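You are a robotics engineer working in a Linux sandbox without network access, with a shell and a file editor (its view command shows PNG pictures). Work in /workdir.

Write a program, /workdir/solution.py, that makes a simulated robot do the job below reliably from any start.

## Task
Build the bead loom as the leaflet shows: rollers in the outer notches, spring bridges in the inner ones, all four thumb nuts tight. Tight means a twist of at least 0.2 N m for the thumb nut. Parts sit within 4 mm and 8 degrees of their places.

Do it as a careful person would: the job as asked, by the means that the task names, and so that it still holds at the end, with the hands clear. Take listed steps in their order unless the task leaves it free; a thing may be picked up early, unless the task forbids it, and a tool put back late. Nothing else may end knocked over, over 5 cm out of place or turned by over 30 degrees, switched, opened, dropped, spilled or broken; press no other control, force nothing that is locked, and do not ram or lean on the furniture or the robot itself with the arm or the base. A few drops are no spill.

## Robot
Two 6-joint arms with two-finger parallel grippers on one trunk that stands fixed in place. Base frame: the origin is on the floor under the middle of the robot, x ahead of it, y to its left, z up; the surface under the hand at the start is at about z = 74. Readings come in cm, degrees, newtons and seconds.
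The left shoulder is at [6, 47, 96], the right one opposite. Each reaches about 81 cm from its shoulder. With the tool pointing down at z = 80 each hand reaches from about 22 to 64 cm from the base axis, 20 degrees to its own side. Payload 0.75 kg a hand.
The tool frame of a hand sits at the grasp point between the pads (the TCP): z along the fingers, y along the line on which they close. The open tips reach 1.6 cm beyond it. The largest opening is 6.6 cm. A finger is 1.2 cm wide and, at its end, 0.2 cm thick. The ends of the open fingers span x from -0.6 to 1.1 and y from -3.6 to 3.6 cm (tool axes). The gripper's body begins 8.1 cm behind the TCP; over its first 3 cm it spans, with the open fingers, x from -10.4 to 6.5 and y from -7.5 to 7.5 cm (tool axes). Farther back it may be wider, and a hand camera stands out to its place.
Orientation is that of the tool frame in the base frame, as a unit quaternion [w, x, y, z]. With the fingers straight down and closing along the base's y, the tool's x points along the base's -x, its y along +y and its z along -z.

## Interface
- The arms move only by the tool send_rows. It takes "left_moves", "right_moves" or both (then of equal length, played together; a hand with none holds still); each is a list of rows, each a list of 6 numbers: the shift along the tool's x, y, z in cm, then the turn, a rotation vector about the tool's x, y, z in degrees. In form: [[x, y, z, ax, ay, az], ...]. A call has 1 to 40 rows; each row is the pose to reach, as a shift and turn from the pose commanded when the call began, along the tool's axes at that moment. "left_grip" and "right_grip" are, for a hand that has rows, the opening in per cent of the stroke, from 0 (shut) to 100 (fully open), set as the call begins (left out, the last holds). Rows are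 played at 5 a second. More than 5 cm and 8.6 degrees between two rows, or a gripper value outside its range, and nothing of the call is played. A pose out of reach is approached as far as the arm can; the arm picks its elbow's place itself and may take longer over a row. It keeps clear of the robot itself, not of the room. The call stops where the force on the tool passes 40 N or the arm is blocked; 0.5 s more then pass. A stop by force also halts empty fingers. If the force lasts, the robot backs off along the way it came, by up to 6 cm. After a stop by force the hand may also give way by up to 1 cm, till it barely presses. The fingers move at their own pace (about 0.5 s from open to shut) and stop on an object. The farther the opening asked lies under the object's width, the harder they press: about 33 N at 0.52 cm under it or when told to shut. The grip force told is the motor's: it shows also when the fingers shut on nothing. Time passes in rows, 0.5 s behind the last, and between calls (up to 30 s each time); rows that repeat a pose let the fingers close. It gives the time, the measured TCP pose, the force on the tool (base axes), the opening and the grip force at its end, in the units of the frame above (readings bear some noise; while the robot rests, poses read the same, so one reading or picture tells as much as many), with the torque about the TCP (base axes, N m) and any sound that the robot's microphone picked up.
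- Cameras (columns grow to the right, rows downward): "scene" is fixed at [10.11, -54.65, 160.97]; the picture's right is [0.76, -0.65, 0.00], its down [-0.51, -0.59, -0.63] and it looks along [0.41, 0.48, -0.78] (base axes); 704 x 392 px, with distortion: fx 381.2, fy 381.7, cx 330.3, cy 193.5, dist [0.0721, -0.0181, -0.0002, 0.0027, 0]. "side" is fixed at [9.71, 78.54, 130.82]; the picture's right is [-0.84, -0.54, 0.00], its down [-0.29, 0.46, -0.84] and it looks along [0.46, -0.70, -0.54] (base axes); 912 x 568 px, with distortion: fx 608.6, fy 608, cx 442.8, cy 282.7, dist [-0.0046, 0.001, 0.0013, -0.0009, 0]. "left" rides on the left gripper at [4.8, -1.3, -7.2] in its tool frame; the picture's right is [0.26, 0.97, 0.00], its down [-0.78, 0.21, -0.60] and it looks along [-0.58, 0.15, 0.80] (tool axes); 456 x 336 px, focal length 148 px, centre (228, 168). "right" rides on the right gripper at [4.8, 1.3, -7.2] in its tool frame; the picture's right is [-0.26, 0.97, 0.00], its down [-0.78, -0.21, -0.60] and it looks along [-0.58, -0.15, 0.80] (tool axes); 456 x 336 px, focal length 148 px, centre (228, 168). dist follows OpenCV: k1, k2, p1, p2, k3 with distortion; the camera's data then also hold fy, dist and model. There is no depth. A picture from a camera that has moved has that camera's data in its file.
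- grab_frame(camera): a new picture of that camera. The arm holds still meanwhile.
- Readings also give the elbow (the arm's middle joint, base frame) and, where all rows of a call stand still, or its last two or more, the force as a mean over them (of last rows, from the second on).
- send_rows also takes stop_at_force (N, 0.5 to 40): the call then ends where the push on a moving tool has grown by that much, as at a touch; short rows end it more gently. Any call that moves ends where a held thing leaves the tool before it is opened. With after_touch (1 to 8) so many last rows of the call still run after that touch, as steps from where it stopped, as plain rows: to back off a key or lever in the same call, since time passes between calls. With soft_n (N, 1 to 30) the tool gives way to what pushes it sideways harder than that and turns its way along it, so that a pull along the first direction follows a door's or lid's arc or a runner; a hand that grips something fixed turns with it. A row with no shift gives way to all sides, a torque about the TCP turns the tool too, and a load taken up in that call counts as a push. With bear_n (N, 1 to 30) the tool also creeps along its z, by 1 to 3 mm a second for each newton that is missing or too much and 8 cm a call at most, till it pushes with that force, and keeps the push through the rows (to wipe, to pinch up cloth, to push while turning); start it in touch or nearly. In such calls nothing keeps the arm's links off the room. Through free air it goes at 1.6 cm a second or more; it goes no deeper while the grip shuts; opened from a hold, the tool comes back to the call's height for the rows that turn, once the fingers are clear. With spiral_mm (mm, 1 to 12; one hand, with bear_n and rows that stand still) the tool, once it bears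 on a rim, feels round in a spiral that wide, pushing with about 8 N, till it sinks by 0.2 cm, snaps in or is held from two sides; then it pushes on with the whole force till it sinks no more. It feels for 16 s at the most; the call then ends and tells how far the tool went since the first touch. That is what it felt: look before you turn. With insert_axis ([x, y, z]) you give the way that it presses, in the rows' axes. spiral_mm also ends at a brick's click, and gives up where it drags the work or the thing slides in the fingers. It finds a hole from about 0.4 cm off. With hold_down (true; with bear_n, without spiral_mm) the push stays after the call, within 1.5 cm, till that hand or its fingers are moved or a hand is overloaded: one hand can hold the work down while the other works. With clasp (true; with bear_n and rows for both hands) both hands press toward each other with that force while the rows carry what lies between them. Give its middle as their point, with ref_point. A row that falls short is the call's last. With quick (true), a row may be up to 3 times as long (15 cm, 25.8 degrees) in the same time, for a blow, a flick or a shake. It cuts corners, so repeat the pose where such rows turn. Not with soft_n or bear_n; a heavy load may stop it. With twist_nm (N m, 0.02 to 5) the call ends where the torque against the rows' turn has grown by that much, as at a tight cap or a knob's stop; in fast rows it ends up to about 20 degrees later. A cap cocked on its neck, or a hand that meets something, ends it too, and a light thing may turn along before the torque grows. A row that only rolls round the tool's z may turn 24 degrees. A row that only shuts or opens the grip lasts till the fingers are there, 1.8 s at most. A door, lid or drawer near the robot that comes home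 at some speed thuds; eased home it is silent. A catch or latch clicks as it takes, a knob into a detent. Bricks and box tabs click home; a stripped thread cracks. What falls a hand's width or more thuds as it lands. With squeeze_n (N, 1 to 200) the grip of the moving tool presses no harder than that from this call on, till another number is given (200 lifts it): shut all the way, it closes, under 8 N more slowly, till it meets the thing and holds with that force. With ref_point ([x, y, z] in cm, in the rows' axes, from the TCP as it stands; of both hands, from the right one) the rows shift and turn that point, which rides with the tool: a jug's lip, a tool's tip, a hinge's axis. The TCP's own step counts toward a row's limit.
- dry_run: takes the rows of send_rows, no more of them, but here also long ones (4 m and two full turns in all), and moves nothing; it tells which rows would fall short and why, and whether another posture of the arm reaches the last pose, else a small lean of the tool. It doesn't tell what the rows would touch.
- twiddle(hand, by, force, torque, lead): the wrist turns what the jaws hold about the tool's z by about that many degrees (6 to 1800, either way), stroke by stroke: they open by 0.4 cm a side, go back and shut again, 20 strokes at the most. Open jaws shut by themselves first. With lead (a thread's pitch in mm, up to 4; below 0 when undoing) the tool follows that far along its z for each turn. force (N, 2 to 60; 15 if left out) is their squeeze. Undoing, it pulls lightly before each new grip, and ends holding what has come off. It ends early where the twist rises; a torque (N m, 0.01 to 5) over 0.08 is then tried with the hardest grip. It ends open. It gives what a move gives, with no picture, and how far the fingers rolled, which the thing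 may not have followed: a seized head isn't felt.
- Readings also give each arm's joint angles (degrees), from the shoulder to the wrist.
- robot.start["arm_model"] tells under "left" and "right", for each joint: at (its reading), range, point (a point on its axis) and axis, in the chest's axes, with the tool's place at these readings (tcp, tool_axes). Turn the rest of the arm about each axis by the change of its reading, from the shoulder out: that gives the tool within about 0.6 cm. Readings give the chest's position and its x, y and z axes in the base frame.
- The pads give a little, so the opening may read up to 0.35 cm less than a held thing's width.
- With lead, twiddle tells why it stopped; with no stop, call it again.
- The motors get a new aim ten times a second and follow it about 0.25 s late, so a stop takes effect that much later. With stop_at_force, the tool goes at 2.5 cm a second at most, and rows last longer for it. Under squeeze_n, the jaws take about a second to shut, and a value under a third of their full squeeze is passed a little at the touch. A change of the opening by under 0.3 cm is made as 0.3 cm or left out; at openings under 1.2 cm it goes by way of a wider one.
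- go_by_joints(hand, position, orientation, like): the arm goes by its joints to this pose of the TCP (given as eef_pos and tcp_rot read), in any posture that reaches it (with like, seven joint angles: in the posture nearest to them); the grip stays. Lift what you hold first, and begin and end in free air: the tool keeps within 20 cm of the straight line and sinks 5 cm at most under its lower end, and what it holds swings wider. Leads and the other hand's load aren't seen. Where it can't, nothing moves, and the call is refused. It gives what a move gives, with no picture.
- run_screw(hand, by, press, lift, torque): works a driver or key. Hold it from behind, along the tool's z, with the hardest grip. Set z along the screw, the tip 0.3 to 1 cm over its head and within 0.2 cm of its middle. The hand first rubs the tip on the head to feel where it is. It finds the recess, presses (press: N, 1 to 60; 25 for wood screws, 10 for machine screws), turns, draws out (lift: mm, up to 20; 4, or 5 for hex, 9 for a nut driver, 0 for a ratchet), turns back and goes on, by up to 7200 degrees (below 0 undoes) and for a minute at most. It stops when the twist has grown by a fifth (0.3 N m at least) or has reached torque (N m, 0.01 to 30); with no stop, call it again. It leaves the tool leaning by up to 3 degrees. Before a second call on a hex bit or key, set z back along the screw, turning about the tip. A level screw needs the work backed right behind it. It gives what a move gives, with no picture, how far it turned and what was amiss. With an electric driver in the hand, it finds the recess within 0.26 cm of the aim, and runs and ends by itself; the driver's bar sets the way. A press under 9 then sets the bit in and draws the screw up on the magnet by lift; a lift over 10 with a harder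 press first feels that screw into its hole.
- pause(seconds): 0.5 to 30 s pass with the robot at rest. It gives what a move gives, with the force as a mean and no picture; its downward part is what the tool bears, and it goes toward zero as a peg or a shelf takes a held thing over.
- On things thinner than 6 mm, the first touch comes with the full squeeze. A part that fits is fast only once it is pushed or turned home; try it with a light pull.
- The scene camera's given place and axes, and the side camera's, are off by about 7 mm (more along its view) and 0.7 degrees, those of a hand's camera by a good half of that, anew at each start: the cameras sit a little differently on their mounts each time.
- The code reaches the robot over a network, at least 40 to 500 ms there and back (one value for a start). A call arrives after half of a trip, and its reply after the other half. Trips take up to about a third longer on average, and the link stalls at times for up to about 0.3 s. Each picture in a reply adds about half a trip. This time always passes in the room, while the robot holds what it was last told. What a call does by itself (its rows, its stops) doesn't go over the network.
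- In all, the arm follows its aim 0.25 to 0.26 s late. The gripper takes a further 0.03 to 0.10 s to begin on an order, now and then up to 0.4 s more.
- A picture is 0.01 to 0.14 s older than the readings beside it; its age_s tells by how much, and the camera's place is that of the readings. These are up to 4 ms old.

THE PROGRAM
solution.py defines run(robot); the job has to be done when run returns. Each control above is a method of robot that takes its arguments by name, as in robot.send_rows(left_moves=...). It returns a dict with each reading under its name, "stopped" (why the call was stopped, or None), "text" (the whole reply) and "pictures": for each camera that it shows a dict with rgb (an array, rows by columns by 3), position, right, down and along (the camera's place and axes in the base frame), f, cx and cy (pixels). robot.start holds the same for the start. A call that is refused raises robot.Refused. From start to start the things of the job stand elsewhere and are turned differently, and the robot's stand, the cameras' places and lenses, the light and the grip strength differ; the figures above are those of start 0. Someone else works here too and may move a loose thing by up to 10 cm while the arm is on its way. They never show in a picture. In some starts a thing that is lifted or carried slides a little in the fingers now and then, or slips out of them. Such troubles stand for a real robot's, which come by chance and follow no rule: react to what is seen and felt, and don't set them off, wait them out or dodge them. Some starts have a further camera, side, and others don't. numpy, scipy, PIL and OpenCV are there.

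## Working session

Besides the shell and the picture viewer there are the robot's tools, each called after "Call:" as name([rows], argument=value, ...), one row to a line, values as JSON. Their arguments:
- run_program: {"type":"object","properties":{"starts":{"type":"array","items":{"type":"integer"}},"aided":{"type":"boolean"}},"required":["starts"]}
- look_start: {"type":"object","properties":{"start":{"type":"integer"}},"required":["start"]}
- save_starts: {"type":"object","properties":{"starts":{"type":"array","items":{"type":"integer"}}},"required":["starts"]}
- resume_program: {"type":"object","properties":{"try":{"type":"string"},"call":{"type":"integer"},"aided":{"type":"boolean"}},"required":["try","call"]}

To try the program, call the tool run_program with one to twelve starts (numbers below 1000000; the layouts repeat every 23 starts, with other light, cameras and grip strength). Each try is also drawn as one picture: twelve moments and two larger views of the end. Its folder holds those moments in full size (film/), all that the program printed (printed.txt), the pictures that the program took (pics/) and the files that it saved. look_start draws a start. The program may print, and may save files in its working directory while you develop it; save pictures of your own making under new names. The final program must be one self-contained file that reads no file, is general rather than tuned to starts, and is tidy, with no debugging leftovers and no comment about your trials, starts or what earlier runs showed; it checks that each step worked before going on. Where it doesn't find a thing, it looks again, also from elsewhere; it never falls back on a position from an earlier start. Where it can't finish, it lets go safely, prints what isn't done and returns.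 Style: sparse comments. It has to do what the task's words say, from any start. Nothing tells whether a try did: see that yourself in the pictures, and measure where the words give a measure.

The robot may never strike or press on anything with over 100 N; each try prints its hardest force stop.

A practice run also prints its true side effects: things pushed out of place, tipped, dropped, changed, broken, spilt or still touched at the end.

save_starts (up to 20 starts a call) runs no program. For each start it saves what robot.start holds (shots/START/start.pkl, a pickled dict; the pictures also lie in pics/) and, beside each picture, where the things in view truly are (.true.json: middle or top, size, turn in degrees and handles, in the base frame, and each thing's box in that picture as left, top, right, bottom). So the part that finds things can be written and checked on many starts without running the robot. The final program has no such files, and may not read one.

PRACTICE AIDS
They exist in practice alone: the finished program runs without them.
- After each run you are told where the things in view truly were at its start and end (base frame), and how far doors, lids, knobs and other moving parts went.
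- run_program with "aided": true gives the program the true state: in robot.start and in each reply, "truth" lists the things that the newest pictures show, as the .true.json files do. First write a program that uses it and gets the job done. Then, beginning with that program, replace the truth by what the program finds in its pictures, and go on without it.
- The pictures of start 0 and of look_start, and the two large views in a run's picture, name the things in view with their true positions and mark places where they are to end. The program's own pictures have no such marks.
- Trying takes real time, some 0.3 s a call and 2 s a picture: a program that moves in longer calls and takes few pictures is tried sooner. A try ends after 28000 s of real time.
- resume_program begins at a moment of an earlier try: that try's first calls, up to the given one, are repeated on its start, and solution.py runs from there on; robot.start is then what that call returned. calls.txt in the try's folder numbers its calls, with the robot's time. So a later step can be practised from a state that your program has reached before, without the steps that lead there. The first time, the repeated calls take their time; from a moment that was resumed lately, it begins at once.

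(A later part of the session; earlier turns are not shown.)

```bash
cd /workdir && cat src/j_build.py
```

```text
# ---------------------------------------------------------------- the job

STUDS = np.array([(s * STUD_X, t * STUD_Y, 0) for s in SIGNS for t in SIGNS])
BAR_Z = POCKET + SEAT_Z
NUT_Z = BAR_Z + 1.1
# The heights over its seat at which a part may catch on its way down, each with the turn that takes it past.
HURDLES = {'cheek': [(STUD_TOP - POCKET, 0), (PLATE - POCKET, 0)], 'roller': [(1.45, 0), (0.5, 0)],
           'bridge': [(SEAT_Z - NOTCH_Z, 10)], 'bar': [(STUD_TOP - BAR_Z, 0), (1.6, 6), (0.67, -3)],
           'nut': [(STUD_TOP - NUT_Z, 0)]}
# The turns, in its own axes, with which a part may lie caught over its seat.
ASKEW = {'cheek': [5 * Y, 10 * Z, 22 * Z, 40 * Z, 70 * Z], 'roller': [5 * Y, 5 * Z], 'bridge': [5 * Y, 8 * X],
         'bar': [5 * Y, 10 * Z, 22 * Z, 40 * Z, 70 * Z], 'nut': []}
THREAD, PITCH = 0.63, 0.1
NUT_GRIP, NUT_OPENING, STROKE = 8.42, 3.5, 324
# heading and length of a shift, and a turn
WIGGLE = [(0, 0, 3), (0, 0, -3), (90, 0.2, 2), (0, 0.25, -2), (270, 0.2, 2), (180, 0.25, -2), (90, 0.1, 0)]


class Seat:
    """A part's place on the base."""

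    def __init__(self, kind, x, y, z):
        self.kind, self.hurdles, self.rest = kind, HURDLES[kind], THREAD * (kind == 'nut')
        self.part, self.threaded, self.tight = None, False, False
        self.T = pose((x, y, z), rot(Z * 90 * (y == 0)))


def all_seats():
    return ([Seat('cheek', x, y, POCKET) for x, y, _ in STUDS]
            + [Seat('roller', s * (STUD_X + NOTCH_X), 0, POCKET + NOTCH_Z + 0.39) for s in SIGNS]
            + [Seat('bridge', s * (STUD_X - NOTCH_X), 0, POCKET + NOTCH_Z) for s in SIGNS]
            + [Seat('bar', x, y, BAR_Z) for x, y, _ in STUDS]
            + [Seat('nut', x, y, NUT_Z) for x, y, _ in STUDS])


def on_table(states, P):
    """Points of the base, for each of its states (x, y, yaw)."""
    x, y, yaw = (states[..., i, None] for i in range(3))
    flat = x + 1j * y + np.exp(1j * np.radians(yaw)) * (P[:, 0] + 1j * P[:, 1])
    return np.stack([flat.real, flat.imag, TABLE + P[:, 2] + 0 * x], -1)


class Job(Worker):
    def __init__(self, robot):
        super().__init__(robot)
        self.seats, self.detours, self.base_moves = all_seats(), 0, 0

    # ---- bringing the base within reach

    def base_state(self):
        return np.r_[self.scene.base.T[:2, 3], rotvec(self.scene.base.T)[2]]

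    def base_stretch(self, states):
        P = on_table(states, STUDS + 12 * Z)
        return np.min([arm.stretch(P) for arm in self.arms], 0).max(-1)

    def base_cost(self, states):
        """How hard the studs are to reach: for any arm, and for the arm on their side."""
        P = on_table(states, STUDS + 12 * Z)
        own = np.max([np.sort(arm.stretch(P))[..., 1] for arm in self.arms], 0)
        return np.maximum(self.base_stretch(states) - 54, 0) ** 2 + 2 * np.maximum(own - 55, 0)

    def base_is_placed(self):
        now = self.base_state()
        lenient = bool(self.scene.seated()) or self.base_moves > 2
        return (self.base_stretch(now) < 57.3 + 1.7 * lenient and abs(abs(now[2]) - 90) < 25 + 15 * lenient
                and now[0] > self.scene.front + 4)

    def base_route(self):
        """States of the base that lead to where each arm reaches one end, brushing as little as can be."""
        scene, now = self.scene, self.base_state()
        G = grid(*AREA, TABLE + np.array([0.6, 1.6])).reshape(-1, 3)
        taken = (scene.room(G, scene.base) < 0.1).reshape(len(AREA[0]), -1, 2).any(2)
        field = CELL * (ndimage.distance_transform_edt(~taken) - ndimage.distance_transform_edt(taken))
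        rim = scene.base.shape.edges[scene.base.shape.edges[:, 2] == 0][::3]

        def clash(states):
            cells = (on_table(states, rim)[..., :2] - G[0, :2]) / CELL
            room = ndimage.map_coordinates(field, np.moveaxis(cells, -1, 0), order=1, mode='nearest').min(-1)
            return 2 * np.maximum(1.5 - room, 0) ** 2 + np.maximum(scene.front + 8 - states[..., 0], 0) ** 2

        def path(vias, goal, n):
            t = np.linspace(0, 1, n)[:, None]
            return (1 - t) ** 2 * now + 2 * t * (1 - t) * vias[..., None, :] + t ** 2 * goal

        routes = []
        for yaw in (-270, -90, 90, 270):
            if abs(yaw - now[2]) < 110:
                goals = grid(np.arange(26, 46.0), np.arange(-14, 15.0), yaw + np.arange(-10, 11, 5)).reshape(-1, 3)
                costs = (2 * clash(goals) + self.base_cost(goals) + 0.05 * np.abs(goals[:, 2] - yaw)
                         + np.linalg.norm((goals - now) * [0.1, 0.1, 0.01], axis=1))
                goal = goals[costs.argmin()]
                bends = grid(*[np.arange(-12, 13, 2)] * 2, np.linspace(-0.5, 0.5, 5) * (goal - now)[2]).reshape(-1, 3)
                vias = (now + goal) / 2 + bends
                clashes = clash(path(vias, goal, 16))
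                costs = clashes.max(1) + clashes.mean(1) + np.linalg.norm(bends * [0.1, 0.1, 0.01], axis=1)
                n = int(np.linalg.norm((goal - now) * [1.5, 1.5, 0.4]) + np.abs(bends[costs.argmin(), :2]).sum()) + 4
                routes.append((costs.min() + 0.03 * abs(yaw - now[2]), path(vias[costs.argmin()], goal, n)))
        return min(routes, key=lambda r: r[0])[1]

    def handles(self, arm, route):
        """Ways for an arm to hold a stud along a route: how far it gets, cost, which stud, the tool's poses."""
        base, start, out = self.scene.base, self.scene.base.T, []
        P, need = hand_points(3.2)
        for k, stud in enumerate(STUDS):
            tops = [b.T[2, 3] + (0.9 if b.kind == 'nut' else b.shape.high[2] + 0.4) for b in self.scene.seated()
                    if np.hypot(*(b.T[:3, 3] - stud)[:2]) < 1]
            points = on_table(route, (stud + max(tops + [3.8]) * Z)[None])[:, 0]
            radial = bearing(points[len(route) // 2] - arm.shoulder)
            for swing, lean in itertools.product((-30, 0, 30), (10, 25, 40, 50)):
                R = downward(radial + swing) @ rot(Y * -lean)
                poses = np.array([pose(p - R @ (TIP + [0.3, 0, -0.008 * lean]), R) for p in points])
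                strain, reached = arm.strain(poses), 0
                for i in list(range(0, len(route) - 1, 4)) + [len(route) - 1]:
                    base.T = pose([*route[i, :2], TABLE], rot(Z * route[i, 2]))
                    if np.isinf(strain[i]) or (self.scene.room(apply(poses[i], P)) - need).min() < 0.1:
                        break
                    reached = i
                base.T = start
                if reached:
                    out.append((reached, strain[:reached + 1].max() + 0.1 * abs(lean - 25) + 0.05 * abs(swing), k, poses))
        return out

    def move_base(self):
        """Slides the base with a stud in each hand, or in one where only one arm reaches it."""
        route, self.base_moves = self.base_route(), self.base_moves + 1
        choices = [self.handles(arm, route) for arm in self.arms]
        best = (np.inf, {})
        for pair in itertools.product(*choices):
            (a_end, a_cost, a_stud, A), (b_end, b_cost, b_stud, B) = pair
            cost = a_cost + b_cost - 0.5 * np.linalg.norm(STUDS[a_stud] - STUDS[b_stud])
            ends = range(min(a_end, b_end), 0, -4) if a_stud != b_stud else ()
            if ends and cost - 100 * ends[0] / len(route) < best[0]:
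                clear = [hand_gap(A[i], 3.2, B[i], 3.2) > 1 for i in range(0, ends[0] + 4, 4) if i < len(route)]
                end = ends[0] if all(clear) else 4 * (clear.index(False) - 1)
                if end > 0 and cost - 100 * end / len(route) < best[0]:
                    best = (cost - 100 * end / len(route), dict(zip(self.arms, (A[:end + 1], B[:end + 1]))))
        if not best[1]:
            singles = [(cost - end, arm, poses[:min(end, 10) + 1]) for arm, options in zip(self.arms, choices)
                       for end, cost, _, poses in options]
            if not singles:
                raise Trouble('no hand gets at the base')
            best = (0, dict([min(singles, key=lambda o: o[0])[1:]]))
        holds, planned = best[1], self.scene.base.T
        for arm, poses in holds.items():
            self.travel(arm, arm.within_reach(shifted(poses[0], 7 * Z - 3 * poses[0][:3, 2])), OPEN)
            self.look(arm)
            shift = apply(self.scene.base.T @ inv(planned), apply(poses[0], TIP)) - apply(poses[0], TIP)
            self.move(arm, arm.within_reach(shifted(poses[0], shift + 6 * Z)), hold=0, grip=3.6)
            arm.settle(shifted(poses[0], shift), 0.15)
            arm.grip(0)
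            if arm.read('opening') < 0.25:
                raise Trouble('the fingers did not close on the stud')
        paths = {arm: [arm.reading()] + [arm.wanted(shifted(T, arm.error(poses[0]))) for T in poses[1:]]
                 for arm, poses in holds.items()}
        self.link.play(paths, free=False)
        for arm in holds:
            arm.grip(arm.read('opening') + 1.6)
        for arm in list(holds)[::-1]:
            arm.rise(7)
            arm.go(arm.home(), grip=OPEN)
        self.survey()

    # ---- choosing what to do next

    def open_seats(self, kind):
        return [seat for seat in self.seats if seat.kind == kind and not seat.part]

    def owner(self, seat):
        return self.nearest_arm(apply(self.scene.base.T, seat.T[:3, 3]))

    def seat_places(self, arm, kind):
        return [Place(self.scene.base.T @ seat.T @ S, 35 * (self.owner(seat) is not arm), seat)
                for seat in self.open_seats(kind) for S in symmetries(kind)]

    def spare_places(self, arm, part):
        """Spots where a part can be put so as to be taken better, by an arm that has a seat left for it."""
        kind, scene = part.kind, self.scene
        takers = {self.owner(seat) for seat in self.open_seats(kind)} or {arm}
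        spots = scene.free_spots(part.shape.high[0] + 0.3, part)
        if not len(spots):
            return []
        costs = (np.maximum(np.min([a.stretch(spots + 4 * Z) for a in takers], 0) - 52, 0) ** 2
                 + np.maximum(arm.stretch(spots + 4 * Z) - 52, 0) ** 2 + 2 * np.maximum(scene.front + 14 - spots[:, 0], 0)
                 + 0.05 * np.linalg.norm(spots - part.centre(), axis=1) + np.maximum(6 - scene.clutter(spots + 9 * Z) / 2, 0)
                 + 3 * (spots[:, 2] == TABLE) + 40 * (spots[:, 2] > TABLE + MAT) + 10 * self.detours
                 + self.random.uniform(0, 3 * self.detours, len(spots)))
        chosen = []
        for _ in range(5):
            chosen.append((spots[costs.argmin()], costs.min()))
            costs[np.linalg.norm(spots - chosen[-1][0], axis=1) < 7] += 1000
        places = []
        for rest in STAGES[kind]:
            turns = symmetries(kind)[::6 if kind == 'nut' else 1][:1 if rest is UPRIGHT and kind != 'bar' else 4]
            poses = [scene.resting(kind, rot(Z * yaw) @ rest, spot) for spot, _ in chosen for yaw in range(0, 360, 30)]
            ahead = np.min([onward(a, kind, poses, places if rest is ON_SIDE else self.seat_places(a, kind))
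                            for a in takers], 0)
            ahead = np.minimum(ahead, 150) if rest is UPRIGHT else ahead + 15
            places += [Place(T @ S, 45 + chosen[i // 12][1] + ahead[i]) for i, T in enumerate(poses) for S in turns
                       if ahead[i] < np.inf]
        return places

    def plan(self, arm, part, enough=50):
        best = best_plan(self.scene, arm, part, self.seat_places(arm, part.kind), self.failures)
        if best[0] > enough and takings(arm, part, [])[0]:
            places = [place for place in self.spare_places(arm, part) if place.cost < best[0]]
            best = min(best, best_plan(self.scene, arm, part, places, self.failures), key=lambda o: o[0])
        if best[0] > max(enough, HANDOVER):
            best = best_handover(self.scene, arm, self.other(arm), part, self.failures, best)
        return best

    def fit_part(self, kind):
        """Takes the handiest loose part of this kind to a seat, or a step nearer to one."""
        parts = [b for b in self.scene.loose() if b.kind == kind]
        if not parts:
            raise Trouble(f'no loose {kind} is in sight')
        for enough in (np.inf, 50):
            (cost, g, place), arm, part = min(((self.plan(a, b, enough), a, b) for a in self.arms for b in parts),
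                                              key=lambda o: o[0][0])
            if cost <= 50:
                break
        if g:
            poses = [part.T @ g.T]
        else:
            (_, arm, _, poses, _), part = min(((best_shove(self.scene, self.arms, b), b) for b in parts),
                                              key=lambda o: o[0][0])
        if not arm:
            raise Trouble(f'there is no way to take a {kind}')
        self.park(self.other(arm))
        self.inspect(arm, part, poses[0])
        _, g, place = self.plan(arm, part)
        misses = sum(np.linalg.norm(apply(T, TIP) - part.centre()) < part.shape.radius + 1 for T in self.failures)
        if (not g or misses) and self.scene.astride(part):
            self.prise(arm, part, self.scene.astride(part))
            return
        if (not g or misses > 1) and self.shove(arm, part):
            return
        if not g:
            raise Trouble(f'there is no way to take the {kind}')
        self.take(arm, part, g)
        self.look(arm, 0)
        self.deliver(arm)

    def deliver(self, arm):
        _, _, place = self.plan(arm, arm.held, 70)
        if not place:
            raise Trouble(f'there is nowhere to put the {arm.held.kind}')
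        if place.seat:
            self.insert(arm, place.seat, inv(self.scene.base.T) @ place.T)
            self.detours = 0
        elif place.grasp:
            self.hand_over(arm, place)
            self.deliver(self.other(arm))
        else:
            self.set_down(arm, place.T)
            self.detours += 1
```

```bash
cd /workdir && cat src/b_shapes.py src/f_scene.py
```

```text
# ---------------------------------------------------------------- shapes (cm)

class Shape:
    """A union of boxes (low, high) and rods (axis, centre, radius, half length), with the edges that show."""

    def __init__(self, boxes=(), rods=(), holes=(), step=0.25):
        self.boxes = np.array(boxes, float).reshape(-1, 2, 3)
        self.rods = [(a, np.array(c, float), r, h) for a, c, r, h in rods]
        self.step = step
        edges = [self.creases()] if len(boxes) else []
        for a, c, r, h in self.rods:
            edges += [self.ring(a, c + s * h * np.eye(3)[a], r) for s in (-1, 1)]
        edges += [self.ring(2, np.array(c, float), r) for c, r in holes]
        self.edges = np.vstack(edges)
        self.low, self.high = self.edges[:, :3].min(0), self.edges[:, :3].max(0)
        self.middle = (self.low + self.high) / 2
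        self.radius = np.linalg.norm(self.high - self.low) / 2
        self.pieces = [grid(*box.T).reshape(-1, 3) for box in self.boxes]
        self.pieces += [np.vstack([self.ring(a, c + s * h * np.eye(3)[a], r)[:, :3] for s in (-1, 1)])
                        for a, c, r, h in self.rods]
        self.corners = np.vstack(self.pieces)
        P = np.random.default_rng(0).uniform(self.low, self.high, (600, 3))
        self.filling = P[self.distance(P) < 0][:120]

    def along(self, a, b):
        n = max(1, round(np.linalg.norm(b - a) / self.step))
        return np.hstack([a + np.outer((np.arange(n) + 0.5) / n, b - a), np.tile((b - a) / n, (n, 1))])

    def ring(self, axis, centre, radius):
        n = max(10, round(2 * np.pi * radius / self.step))
        t = np.arange(n)[:, None] * 2 * np.pi / n
        u, v = np.eye(3)[axis - 2], np.eye(3)[axis - 1]
        return np.hstack([centre + radius * (np.cos(t) * u + np.sin(t) * v),
                          2 * np.pi * radius / n * (np.cos(t) * v - np.sin(t) * u)])

    def creases(self):
        cuts = [np.unique(self.boxes[:, :, i].round(4)) for i in range(3)]
        out = []
        for a in range(3):
            u, v, w = np.eye(3)[[a - 2, a - 1, a]]
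            probes = 0.01 * np.array([u + v, u - v, -u - v, v - u])
            for s, t, i in itertools.product(cuts[a - 2], cuts[a - 1], range(len(cuts[a]) - 1)):
                p, q = (s * u + t * v + c * w for c in cuts[a][i:i + 2])
                P = ((p + q) / 2 + probes)[:, None]
                if ((P > self.boxes[:, 0]) & (P < self.boxes[:, 1])).all(2).any(1).sum() % 2:
                    out.append(self.along(p, q))
        return np.vstack(out)

    def outline(self, eye):
        """Points and tangents of all edges, with the rods' contours as seen from the eye."""
        out = [self.edges]
        for a, c, r, h in self.rods:
            w = np.eye(3)[a]
            v = (eye - c) * (1 - w)
            k = r / (np.linalg.norm(v) + 1e-9)
            for s in (-1, 1) if k < 1 else ():
                p = c + r * (k * unit(v) + s * np.sqrt(1 - k * k) * np.cross(w, unit(v)))
                out.append(self.along(p - h * w, p + h * w))
        return np.vstack(out)

    def hit(self, eye, D, shrink=0.0):
        """Where the rays eye + t D first enter the shape; inf where they miss it."""
        D = np.where(np.abs(D) < 1e-9, 1e-9, D)
        best = np.full(len(D), np.inf)
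        for low, high in self.boxes:
            a, b = (low + shrink - eye) / D, (high - shrink - eye) / D
            t0, t1 = np.minimum(a, b).max(1), np.maximum(a, b).min(1)
            best = np.where((t0 < t1) & (t0 > 0), np.minimum(best, t0), best)
        for k, c, r, h in self.rods:
            e, flat = eye - c, 1 - np.eye(3)[k]
            A, B = (D * D) @ flat, D @ (e * flat)
            root = np.sqrt(np.maximum(B * B - A * (e * e @ flat - (r - shrink) ** 2), 0))
            a, b = (shrink - h - e[k]) / D[:, k], (h - shrink - e[k]) / D[:, k]
            t0 = np.maximum((-B - root) / A, np.minimum(a, b))
            t1 = np.minimum((root - B) / A, np.maximum(a, b))
            best = np.where((t0 < t1) & (t0 > 0), np.minimum(best, t0), best)
        return best

    def distance(self, P):
        """Signed distance of points from the surface."""
        q = [np.maximum(low - P, P - high) for low, high in self.boxes]
        for k, c, r, h in self.rods:
            e = P - c
            q.append(np.stack([np.hypot(e[:, k - 1], e[:, k - 2]) - r, np.abs(e[:, k]) - h,
                               np.full(len(P), -9.0)], 1))
        q = np.array(q)
        return (np.linalg.norm(np.maximum(q, 0), axis=2) + np.minimum(q.max(2), 0)).min(0)


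def block(x, y, z):
    """A box from three spans; a single number is a half width."""
    return np.array([(-s, s) if np.isscalar(s) else sorted(s) for s in (x, y, z)]).T


TABLE, MAT = 74.0, 0.8
STUD_X, STUD_Y, STUD_TOP, PLATE, POCKET = 10.0, 4.8, 8.9, 1.95, 1.5
NOTCH_X, NOTCH_Z, SEAT_Z = 1.9, 4.12, 4.97
SIGNS = (-1, 1)
COUNTS = {'cheek': 4, 'roller': 2, 'bridge': 2, 'bar': 4, 'nut': 4}

SHAPES = {
    'base': Shape(
        [block(14.5, 6.7, (0, POCKET)), block(14.5, STUD_Y - 1.0, (0, PLATE)), block(STUD_X - 3.6, 6.7, (0, PLATE))]
        + [block(14.5, (s * (STUD_Y + 1.0), s * 6.7), (0, PLATE)) for s in SIGNS]
        + [block((s * (STUD_X + 3.6), s * 14.5), 6.7, (0, PLATE)) for s in SIGNS],
        [(2, (s * STUD_X, t * STUD_Y, (STUD_TOP + POCKET) / 2), 0.25, (STUD_TOP - POCKET) / 2)
         for s in SIGNS for t in SIGNS], step=0.45),
    'mat': Shape([block(11.8, 10.3, (0, 0.5)), block(11.4, 10.1, (0, MAT))], step=0.7),
    'leaflet': Shape([block((0, 0.2), 21.0, (0, 29.8))], step=1.0),
    'chocks': Shape([block(2.0, (s * 1.15, s * 1.45), (0, 0.7)) for s in SIGNS]),
    'cheek': Shape(
        [block(3.5, 0.9, (0, NOTCH_Z)), block(NOTCH_X - 0.48, 0.9, (0, SEAT_Z))]
        + [block((s * (NOTCH_X + 0.48), s * 3.5), 0.9, (0, SEAT_Z)) for s in SIGNS]
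        + [block((s * 3.07, s * 3.5), 0.9, (0, 5.5)) for s in SIGNS],
        holes=[((0, 0, SEAT_Z), 0.34), ((0, 0, 0), 0.34)]),
    'roller': Shape(rods=[(0, (0, 0, 0), 1.1, 3.7), (0, (0, 0, 0), 0.39, 6.0)]),
    'bridge': Shape([block(3.7, 0.58, (0, 2.32)), block(5.8, 0.4, (0, 0.8))], [(0, (0, 0, 2.58), 0.32, 3.04)]),
    'bar': Shape([block(2.9, 0.9, (0, 1.1))], holes=[((0, 0, 1.1), 0.34), ((0, 0, 0), 0.34)]),
    'nut': Shape(rods=[(2, (0, 0, 0.93), 1.25, 0.47), (2, (0, 0, 0.23), 0.7, 0.23)],
                 holes=[((0, 0, 1.4), 0.3), ((0, 0, 0), 0.3)], step=0.2),
}
# the robot's own deck and the feet of its arms, with the room that it keeps around them
DECK = Shape([block((0, 18.5), 70, (60, 83.5))] + [block((0, 20), (s * 38, s * 58), (60, 86.5)) for s in SIGNS], step=9)


# ---------------------------------------------------------------- what stands on the table

# the ways that a part can rest, as turns from its upright pose
UPRIGHT, ON_SIDE, ON_END, UPSIDE_DOWN = np.eye(3), rot(X * 90), rot(Y * 90), rot(X * 180)
RESTS = {'cheek': [UPRIGHT, ON_SIDE, ON_END, UPSIDE_DOWN], 'roller': [UPRIGHT], 'bridge': [UPRIGHT, ON_SIDE],
         'bar': [UPRIGHT, ON_SIDE], 'nut': [UPRIGHT, ON_END, UPSIDE_DOWN]}
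# the rests in which a part may be set down on its way to a seat, the most useful first
STAGES = {'cheek': [UPRIGHT, ON_END, ON_SIDE], 'roller': [UPRIGHT], 'bridge': [UPRIGHT], 'bar': [UPRIGHT],
          'nut': [UPRIGHT, ON_END]}
CELL, LOW_THINGS = 0.5, 8
AREA = np.arange(14, 92, CELL), np.arange(-76, 76, CELL)


def pooled(views, fields, P):
    """Mean over the views of each one's (for, against) at the points P, with the near views counting most."""
    total, flat = 0, P.reshape(len(P), -1, 3)
    for v, field in zip(views, fields):
        u, depth = v.project(flat)
        weight = v.inside(u, depth) * (15 / np.maximum(np.linalg.norm(flat - v.camera()[:3, 3], axis=-1), 15)) ** 2
        total = total + weight * np.array([sample(f, u) for f in field])
    return (total[0] / (total.sum(0) + 0.02)).reshape(P.shape[:-1]), total.sum(0).reshape(P.shape[:-1])


def nearest_views(views, point, count):
    """The views that show this point best."""
    def worth(v):
        u, depth = v.project(point + grid(*[[-1.5, 1.5]] * 3).reshape(1, -1, 3))
        return (v.inside(u, depth) * sample(v.clear, u)).mean() / np.linalg.norm(point - v.camera()[:3, 3])
    worths = np.array([worth(v) for v in views])
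    return [views[i] for i in np.argsort(-worths)[:count] if worths[i] > 0.3 * worths.max()]


def borne_out(fill, edges):
    return edges > 0.68 or fill > -0.1 and edges > 0.27 and fill + edges > 0.65


class Scene:
    """The base, the mats, the parts, and a map of everything else."""

    def __init__(self, views, before=None):
        self.views, self.parts = list(views), []
        self.base, = self.find_plates('base', 1, PLATE)
        if before:
            same_way = self.base.T[:3, 0] @ before.base.T[:3, 0] > 0
            before.base.T = self.base.T @ pose(R=rot(Z * (0 if same_way else 180)))
            self.base, self.parts = before.base, [b for b in before.parts if b.on]
        self.mats = self.find_plates('mat', 2, MAT)
        self.calibrate([24, 20, 16, 12, 9, 7, 5, 4, 3])
        self.find_parts(self.views)
        self.find_again(before.loose() if before else [])
        self.calibrate([3, 2, 2])
        self.map_clutter()

    def bodies(self):
        return [self.base] + self.mats + self.parts

    def chocks(self):
        """The rails for a roller on the outer side of each mat."""
        middle = sum(m.T[1, 3] for m in self.mats) / 2
        return [Body('chocks', m.T @ pose([-3.9, 7.5 * np.sign(m.T[1, 3] - middle), MAT])) for m in self.mats]

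    def astride(self, part):
        """The rails between which this part may be jammed, if any."""
        for rails in self.chocks() if part.kind == 'nut' else ():
            if (np.abs(apply(inv(rails.T), part.centre())) < [3.2, 1.3, 1.5]).all():
                return rails

    def loose(self):
        return [b for b in self.parts if b.on is None]

    def seated(self):
        return [b for b in self.parts if b.on is self.base]

    def lacks(self, kind):
        return sum(b.kind == kind for b in self.parts) < COUNTS[kind]

    def find_plates(self, kind, count, height):
        G = grid(*AREA, [TABLE + height])[:, :, 0]
        share, _ = pooled(self.views, [(v.share(kind), v.share('table')) for v in self.views], G)
        gain, found = (share - 0.4).astype(np.float32), []
        window = grid(*[np.arange(-17, 17.1, CELL)] * 2, [0.5]).reshape(-1, 3)
        yaws = np.arange(-90, 90, 5)
        stamps = [(SHAPES[kind].distance(window @ rot(Z * yaw)) < 0).reshape(69, 69).astype(np.float32) for yaw in yaws]
        for _ in range(count):
            scores = np.array([cv2.filter2D(gain, -1, stamp) for stamp in stamps])
            k, i, j = np.unravel_index(scores.argmax(), scores.shape)
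            found.append(Body(kind, pose([*G[i, j, :2], TABLE], rot(Z * yaws[k]))))
            gain[np.linalg.norm(G - G[i, j], axis=-1) < 18] = -1
        return found

    def floor(self, P):
        """Height of the table, mat or base under these points."""
        z = np.full(len(P), TABLE)
        for body, top in [(m, MAT) for m in self.mats] + [(self.base, PLATE)]:
            z[(np.abs(apply(inv(body.T), P)[:, :2]) < body.shape.high[:2]).all(1)] = TABLE + top
        return z

    def resting(self, kind, R, point):
        """The pose in which a part with these axes lies over this point."""
        shape = SHAPES[kind]
        P = (shape.edges[::3, :3] - shape.middle) @ R.T + [*point[:2], 0]
        return pose([*point[:2], (self.floor(P) - P[:, 2]).max()] - R @ shape.middle, R)

    def prior(self, body, across=1.0, turn=15.0):
        """What is known of a pose without a picture: it lies level, unless it is perched or leans on an edge."""
        if body.kind not in COUNTS:
            level = pose([*body.T[:2, 3], TABLE], frame(body.T[:3, 1], Z))
            return level, [across, across, 0.02, 0.05, 0.05, turn], np.eye(3)
        R = body.T[:3, :3]
        up = R[2] * [0, 1, 1] if body.kind == 'roller' else max(np.r_[np.eye(3), -np.eye(3)], key=R[2].dot)
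        if body.kind == 'nut' and not up[2]:
            up = R[2] * [1, 1, 0]
        lean = np.cross(R @ unit(up), Z)
        level = self.resting(body.kind, rot(unit(lean) * angle(R @ up, Z)) @ R, body.centre())
        if body.T[2, 3] > level[2, 3] + 1.8:
            return body.T, [0.3, 0.3, 0.2, 4, 4, 6], np.eye(3)
        rim = apply(level, (body.shape.corners - body.shape.middle) * 1.25 + body.shape.middle)
        if np.ptp(self.floor(rim)) > 0:
            return body.T, [across, across, 0.3, 10, 10, turn], np.eye(3)
        return level, [across, across, 0.08, 2, 2, turn], np.eye(3)

    def calibrate(self, reaches):
        for reach in reaches:
            priors = {b: self.prior(b, 3.0) for b in [self.base] + self.mats + self.loose()}
            adjust(self.views, list(priors) + self.seated(), priors, [reach], calibrate=True)

    def judge(self, body, views, votes):
        """The area (cm2) by which the views bear a part out, that as a share of its own, and its edges' share."""
        gain = area = weights = 0
        for v, (pro, contra) in zip(views, votes):
            m = v.mask(body) > 0
            depth = max(v.project(apply(body.pose(v), body.shape.middle))[1], 4)
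            weight = np.linalg.norm(body.centre() - v.camera()[:3, 3]) ** -2
            gain += (pro[m].sum() - contra[m].sum()) * (depth / v.f) ** 2 * weight
            area += (pro[m].sum() + contra[m].sum()) * (depth / v.f) ** 2 * weight
            weights += weight
        found, length = np.sum([v.support(body, self.bodies()) for v in views], 0)
        return gain / weights, gain / (area + 0.1 * weights), found / (length + 1)

    def locate(self, kind, point, views, guess=None):
        """The pose in which a part near this point fits the views best, with its judgement."""
        shape, step = SHAPES[kind], 0.3
        views = nearest_views(views, point, 5)
        votes = [v.votes(kind, self.parts) for v in views]
        if not views:
            return None, (0, 0, 0)
        slide = int((0.5 * shape.radius + 0.6) / step)
        span = np.arange(-slide - shape.radius // step - 2, slide + shape.radius // step + 3) * step
        G = grid(point[0] + span, point[1] + span, TABLE + np.arange(0, 10, step))
        share, seen = pooled(views, votes, G)
        gain = (share - 0.5) * np.minimum(seen * 20, 1)
        slides = grid(*[np.arange(-slide, slide + 1)] * 2, [0]).reshape(-1, 3)
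        tries = []
        for rest in RESTS[kind] + [rot(X * 35)] * (kind == 'nut'):
            turns = []
            for yaw in range(0, 360, 15) if kind != 'nut' else range(0, 360 if abs(rest[2, 2]) < 0.9 else 1, 30):
                R = rot(Z * yaw) @ rest
                cells = np.round((apply(self.resting(kind, R, point), shape.filling) - G[0, 0, 0]) / step).astype(int)
                scores = gain[tuple((cells + slides[:, None]).T)].mean(0)
                turns.append((scores.max(), self.resting(kind, R, point + step * slides[scores.argmax()])))
            turns.sort(key=lambda t: -t[0])
            other = [t for t in turns if 70 < gap(t[1], turns[0][1])[1] and t[0] > turns[0][0] - 0.1]
            tries += turns[:1] + other[:1] * (rest is not UPRIGHT)
        results = []
        tries += [] if guess is None else [(max(t[0] for t in tries), guess)]
        for score, T in tries:
            if score > max(t[0] for t in tries) - 0.3:
                body = Body(kind, T)
                for reach in (7, 5, 3, 2):
                    adjust(views, [body], {body: self.prior(body)}, [reach], self.bodies(), play=0)
                results.append((body, self.judge(body, views, votes)))
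        most = max(r[1][0] for r in results)
        return max(results, key=lambda r: max(r[1][0], 0) / max(most, 0.5) + 0.5 * r[1][1] + r[1][2]
                   + 0.1 * (r[0].T[2, 2] > 0.6))

    def find_parts(self, views):
        """Adds the missing parts that these views show."""
        fields = [(v.share('table', 'mat', 'base'), v.share('other', 'leaflet')) for v in views]
        top = ndimage.uniform_filter(pooled(views, fields, grid(*AREA, [TABLE])[:, :, 0])[0], 25) > 0.3
        for kind in COUNTS:
            G = grid(*AREA, [TABLE + MAT / 2 + SHAPES[kind].middle[2] + (kind == 'roller')])[:, :, 0]
            untried, failures = top.copy(), 0
            while self.lacks(kind) and failures < 3:
                share, _ = pooled(views, [v.votes(kind, self.parts) for v in views], G)
                share = ndimage.gaussian_filter(share, 1.0 if kind == 'nut' else 1.8) * untried
                peak = G[np.unravel_index(share.argmax(), share.shape)]
                if share.max() < 0.15:
                    break
                body, (_, fill, edges) = self.locate(kind, peak, views)
                untried[np.linalg.norm(G - peak, axis=-1) < 1.5] = 0
                if borne_out(fill, edges):
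                    self.parts.append(body)
                else:
                    failures += 1

    def find_again(self, parts):
        """Looks for the parts that are still missing where they were seen last."""
        for part in parts:
            if self.lacks(part.kind) and all(np.linalg.norm(part.centre() - b.centre()) > 1.5 for b in self.parts):
                body, (_, fill, edges) = self.locate(part.kind, part.centre(), self.views, part.T)
                if borne_out(fill + 0.2, edges + 0.05):
                    self.parts.append(body)

    def find_leaflet(self):
        """Fits the leaflet, beginning with the line along which it meets the table."""
        G = grid(*AREA, [TABLE + 0.5])[:, :, 0]
        paper = pooled(self.views, [(v.share('leaflet'), v.share('table', 'mat')) for v in self.views], G)[0] > 0.7
        foot = G[paper & (np.cumsum(paper, 0) == 1)]
        if len(foot) < 20:
            raise Trouble('the leaflet is not in sight')
        a, b = (np.median(half, 0) for half in np.array_split(foot[foot[:, 1].argsort()], 2))
        leaflet = Body('leaflet', pose((a + b) / 2, frame(b - a, Z) @ rot(Y * 28)))
        for reach in (30, 24, 18, 12, 8, 6, 5):
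            adjust(self.views, [leaflet], {leaflet: (leaflet.T, [3, 3, 0.3, 0.5, 5, 5], np.eye(3))}, [reach], play=0)
        return leaflet

    def map_clutter(self):
        """Distances from the low things around, by carving away all that the views see through."""
        G = grid(AREA[0][::2], AREA[1][::2], TABLE + np.arange(0.5, LOW_THINGS))
        solids = [v.share('other', 'leaflet') for v in self.views]
        share, seen = pooled(self.views, [(s * v.clear, (1 - s) * v.clear) for s, v in zip(solids, self.views)], G)
        bare = (share[:, :, 0] < 0.5) & (seen[:, :, 0] > 0.02)
        middle = np.abs(G[0, :, 0, 1] - self.base.T[1, 3]) < 35
        self.front = G[np.argmax(bare[:, middle].mean(1) > 0.7), 0, 0, 0]
        solid = np.cumprod(share * (seen + 0.02) >= 0.8 * seen, axis=2) > 0
        solid[G[:, 0, 0, 0] < self.front + 4] = False
        solid = np.pad(ndimage.binary_opening(solid, np.ones((2, 2, 1))), [(0, 0), (0, 0), (0, 8)])
        self.field = ndimage.distance_transform_edt(~solid) - ndimage.distance_transform_edt(solid) + solid - 0.5
        self.corner, self.leaflet = G[0, 0, 0].copy(), self.find_leaflet()

    def clutter(self, P):
        low = ndimage.map_coordinates(self.field, (P - self.corner).T, order=1, mode='nearest')
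        leaflet = self.leaflet.shape.distance(apply(inv(self.leaflet.T), P)) - 0.7
        return np.minimum(np.minimum(low, leaflet), DECK.distance(P))

    def room(self, P, skip=None):
        """How far each of these points is from everything but the part that is skipped."""
        d = np.minimum(P[:, 2] - TABLE, self.clutter(P))
        for body in self.bodies() + self.chocks():
            if skip not in (body, body.on or body) and not isinstance(body.on, Chain):
                Q = apply(inv(body.pose()), P)
                near = np.maximum(body.shape.low - Q, Q - body.shape.high).max(1) < np.minimum(d, 5)
                if near.any():
                    d[near] = np.minimum(d[near], body.shape.distance(Q[near]))
        return d

    def in_sight(self, body, view):
        """The share of a part's picture that is its own kind, or None where the view doesn't tell."""
        u, depth = view.project(apply(body.pose(view), body.shape.filling))
        pro, contra = (sample(f, u[None])[0] * view.inside(u, depth) for f in view.votes(body.kind))
        return pro.sum() / (pro + contra).sum() if (pro + contra).mean() > 0.5 and depth.max() < 35 else None

    def update(self, view):
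        """Fits a new view, and with it the things that it shows. Tells whether the base is where it is believed."""
        seen = {b: self.in_sight(b, view) for b in self.loose()}
        tool, poses = view.tool, {b: b.T for b in self.bodies()}
        for search in (False, True):
            if search:
                adjust([view], [self.base], {self.base: self.prior(self.base, 3)}, [24, 18, 13, 10], self.bodies(), play=0)
            priors = {b: self.prior(b, 0.2, 3) for b in self.loose() if seen[b] is not None}
            priors[self.base] = self.prior(self.base, 0.5, 3)
            priors.update({m: self.prior(m, 0.1, 0.3) for m in self.mats})
            adjust([view], list(priors) + self.seated(), priors, [8, 5, 3, 2, 2], self.bodies())
            found, length = view.support(self.base, self.bodies())
            if found > 0.4 * length - 15:
                self.parts = [b for b in self.parts if seen.get(b) is None or seen[b] > 0.2
                              or np.dot(view.support(b, self.bodies()), (1, -0.5)) > -5]
                return True
            view.tool = tool
            for body, T in poses.items():
                body.T = T
        return False

    def free_spots(self, radius, skip):
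        """Level spots on the table, the mats or the base's middle with this much room around them."""
        G = grid(np.arange(self.front + 6, 62, 1.5), np.arange(-46, 46, 1.5), [0.0]).reshape(-1, 3)
        G[:, 2] = self.floor(G)
        ring = np.array([heading(a) * r for a in range(0, 360, 30) for r in (0.5, 1)])
        P = (G[:, None] + radius * ring).reshape(-1, 3)
        level = (self.floor(P) == P[:, 2]).reshape(len(G), -1).all(1)
        for chocks in self.chocks():
            level &= np.linalg.norm(G - chocks.centre(), axis=1) > radius + 4
        G = G[level]
        P = (G[:, None] + (radius + 1.2) * ring + 1.2 * Z).reshape(-1, 3)
        return G[(self.room(P, skip).reshape(len(G), -1) > 1.0).all(1) & (self.room(G + 1.2 * Z, skip) > 1.0)]
```

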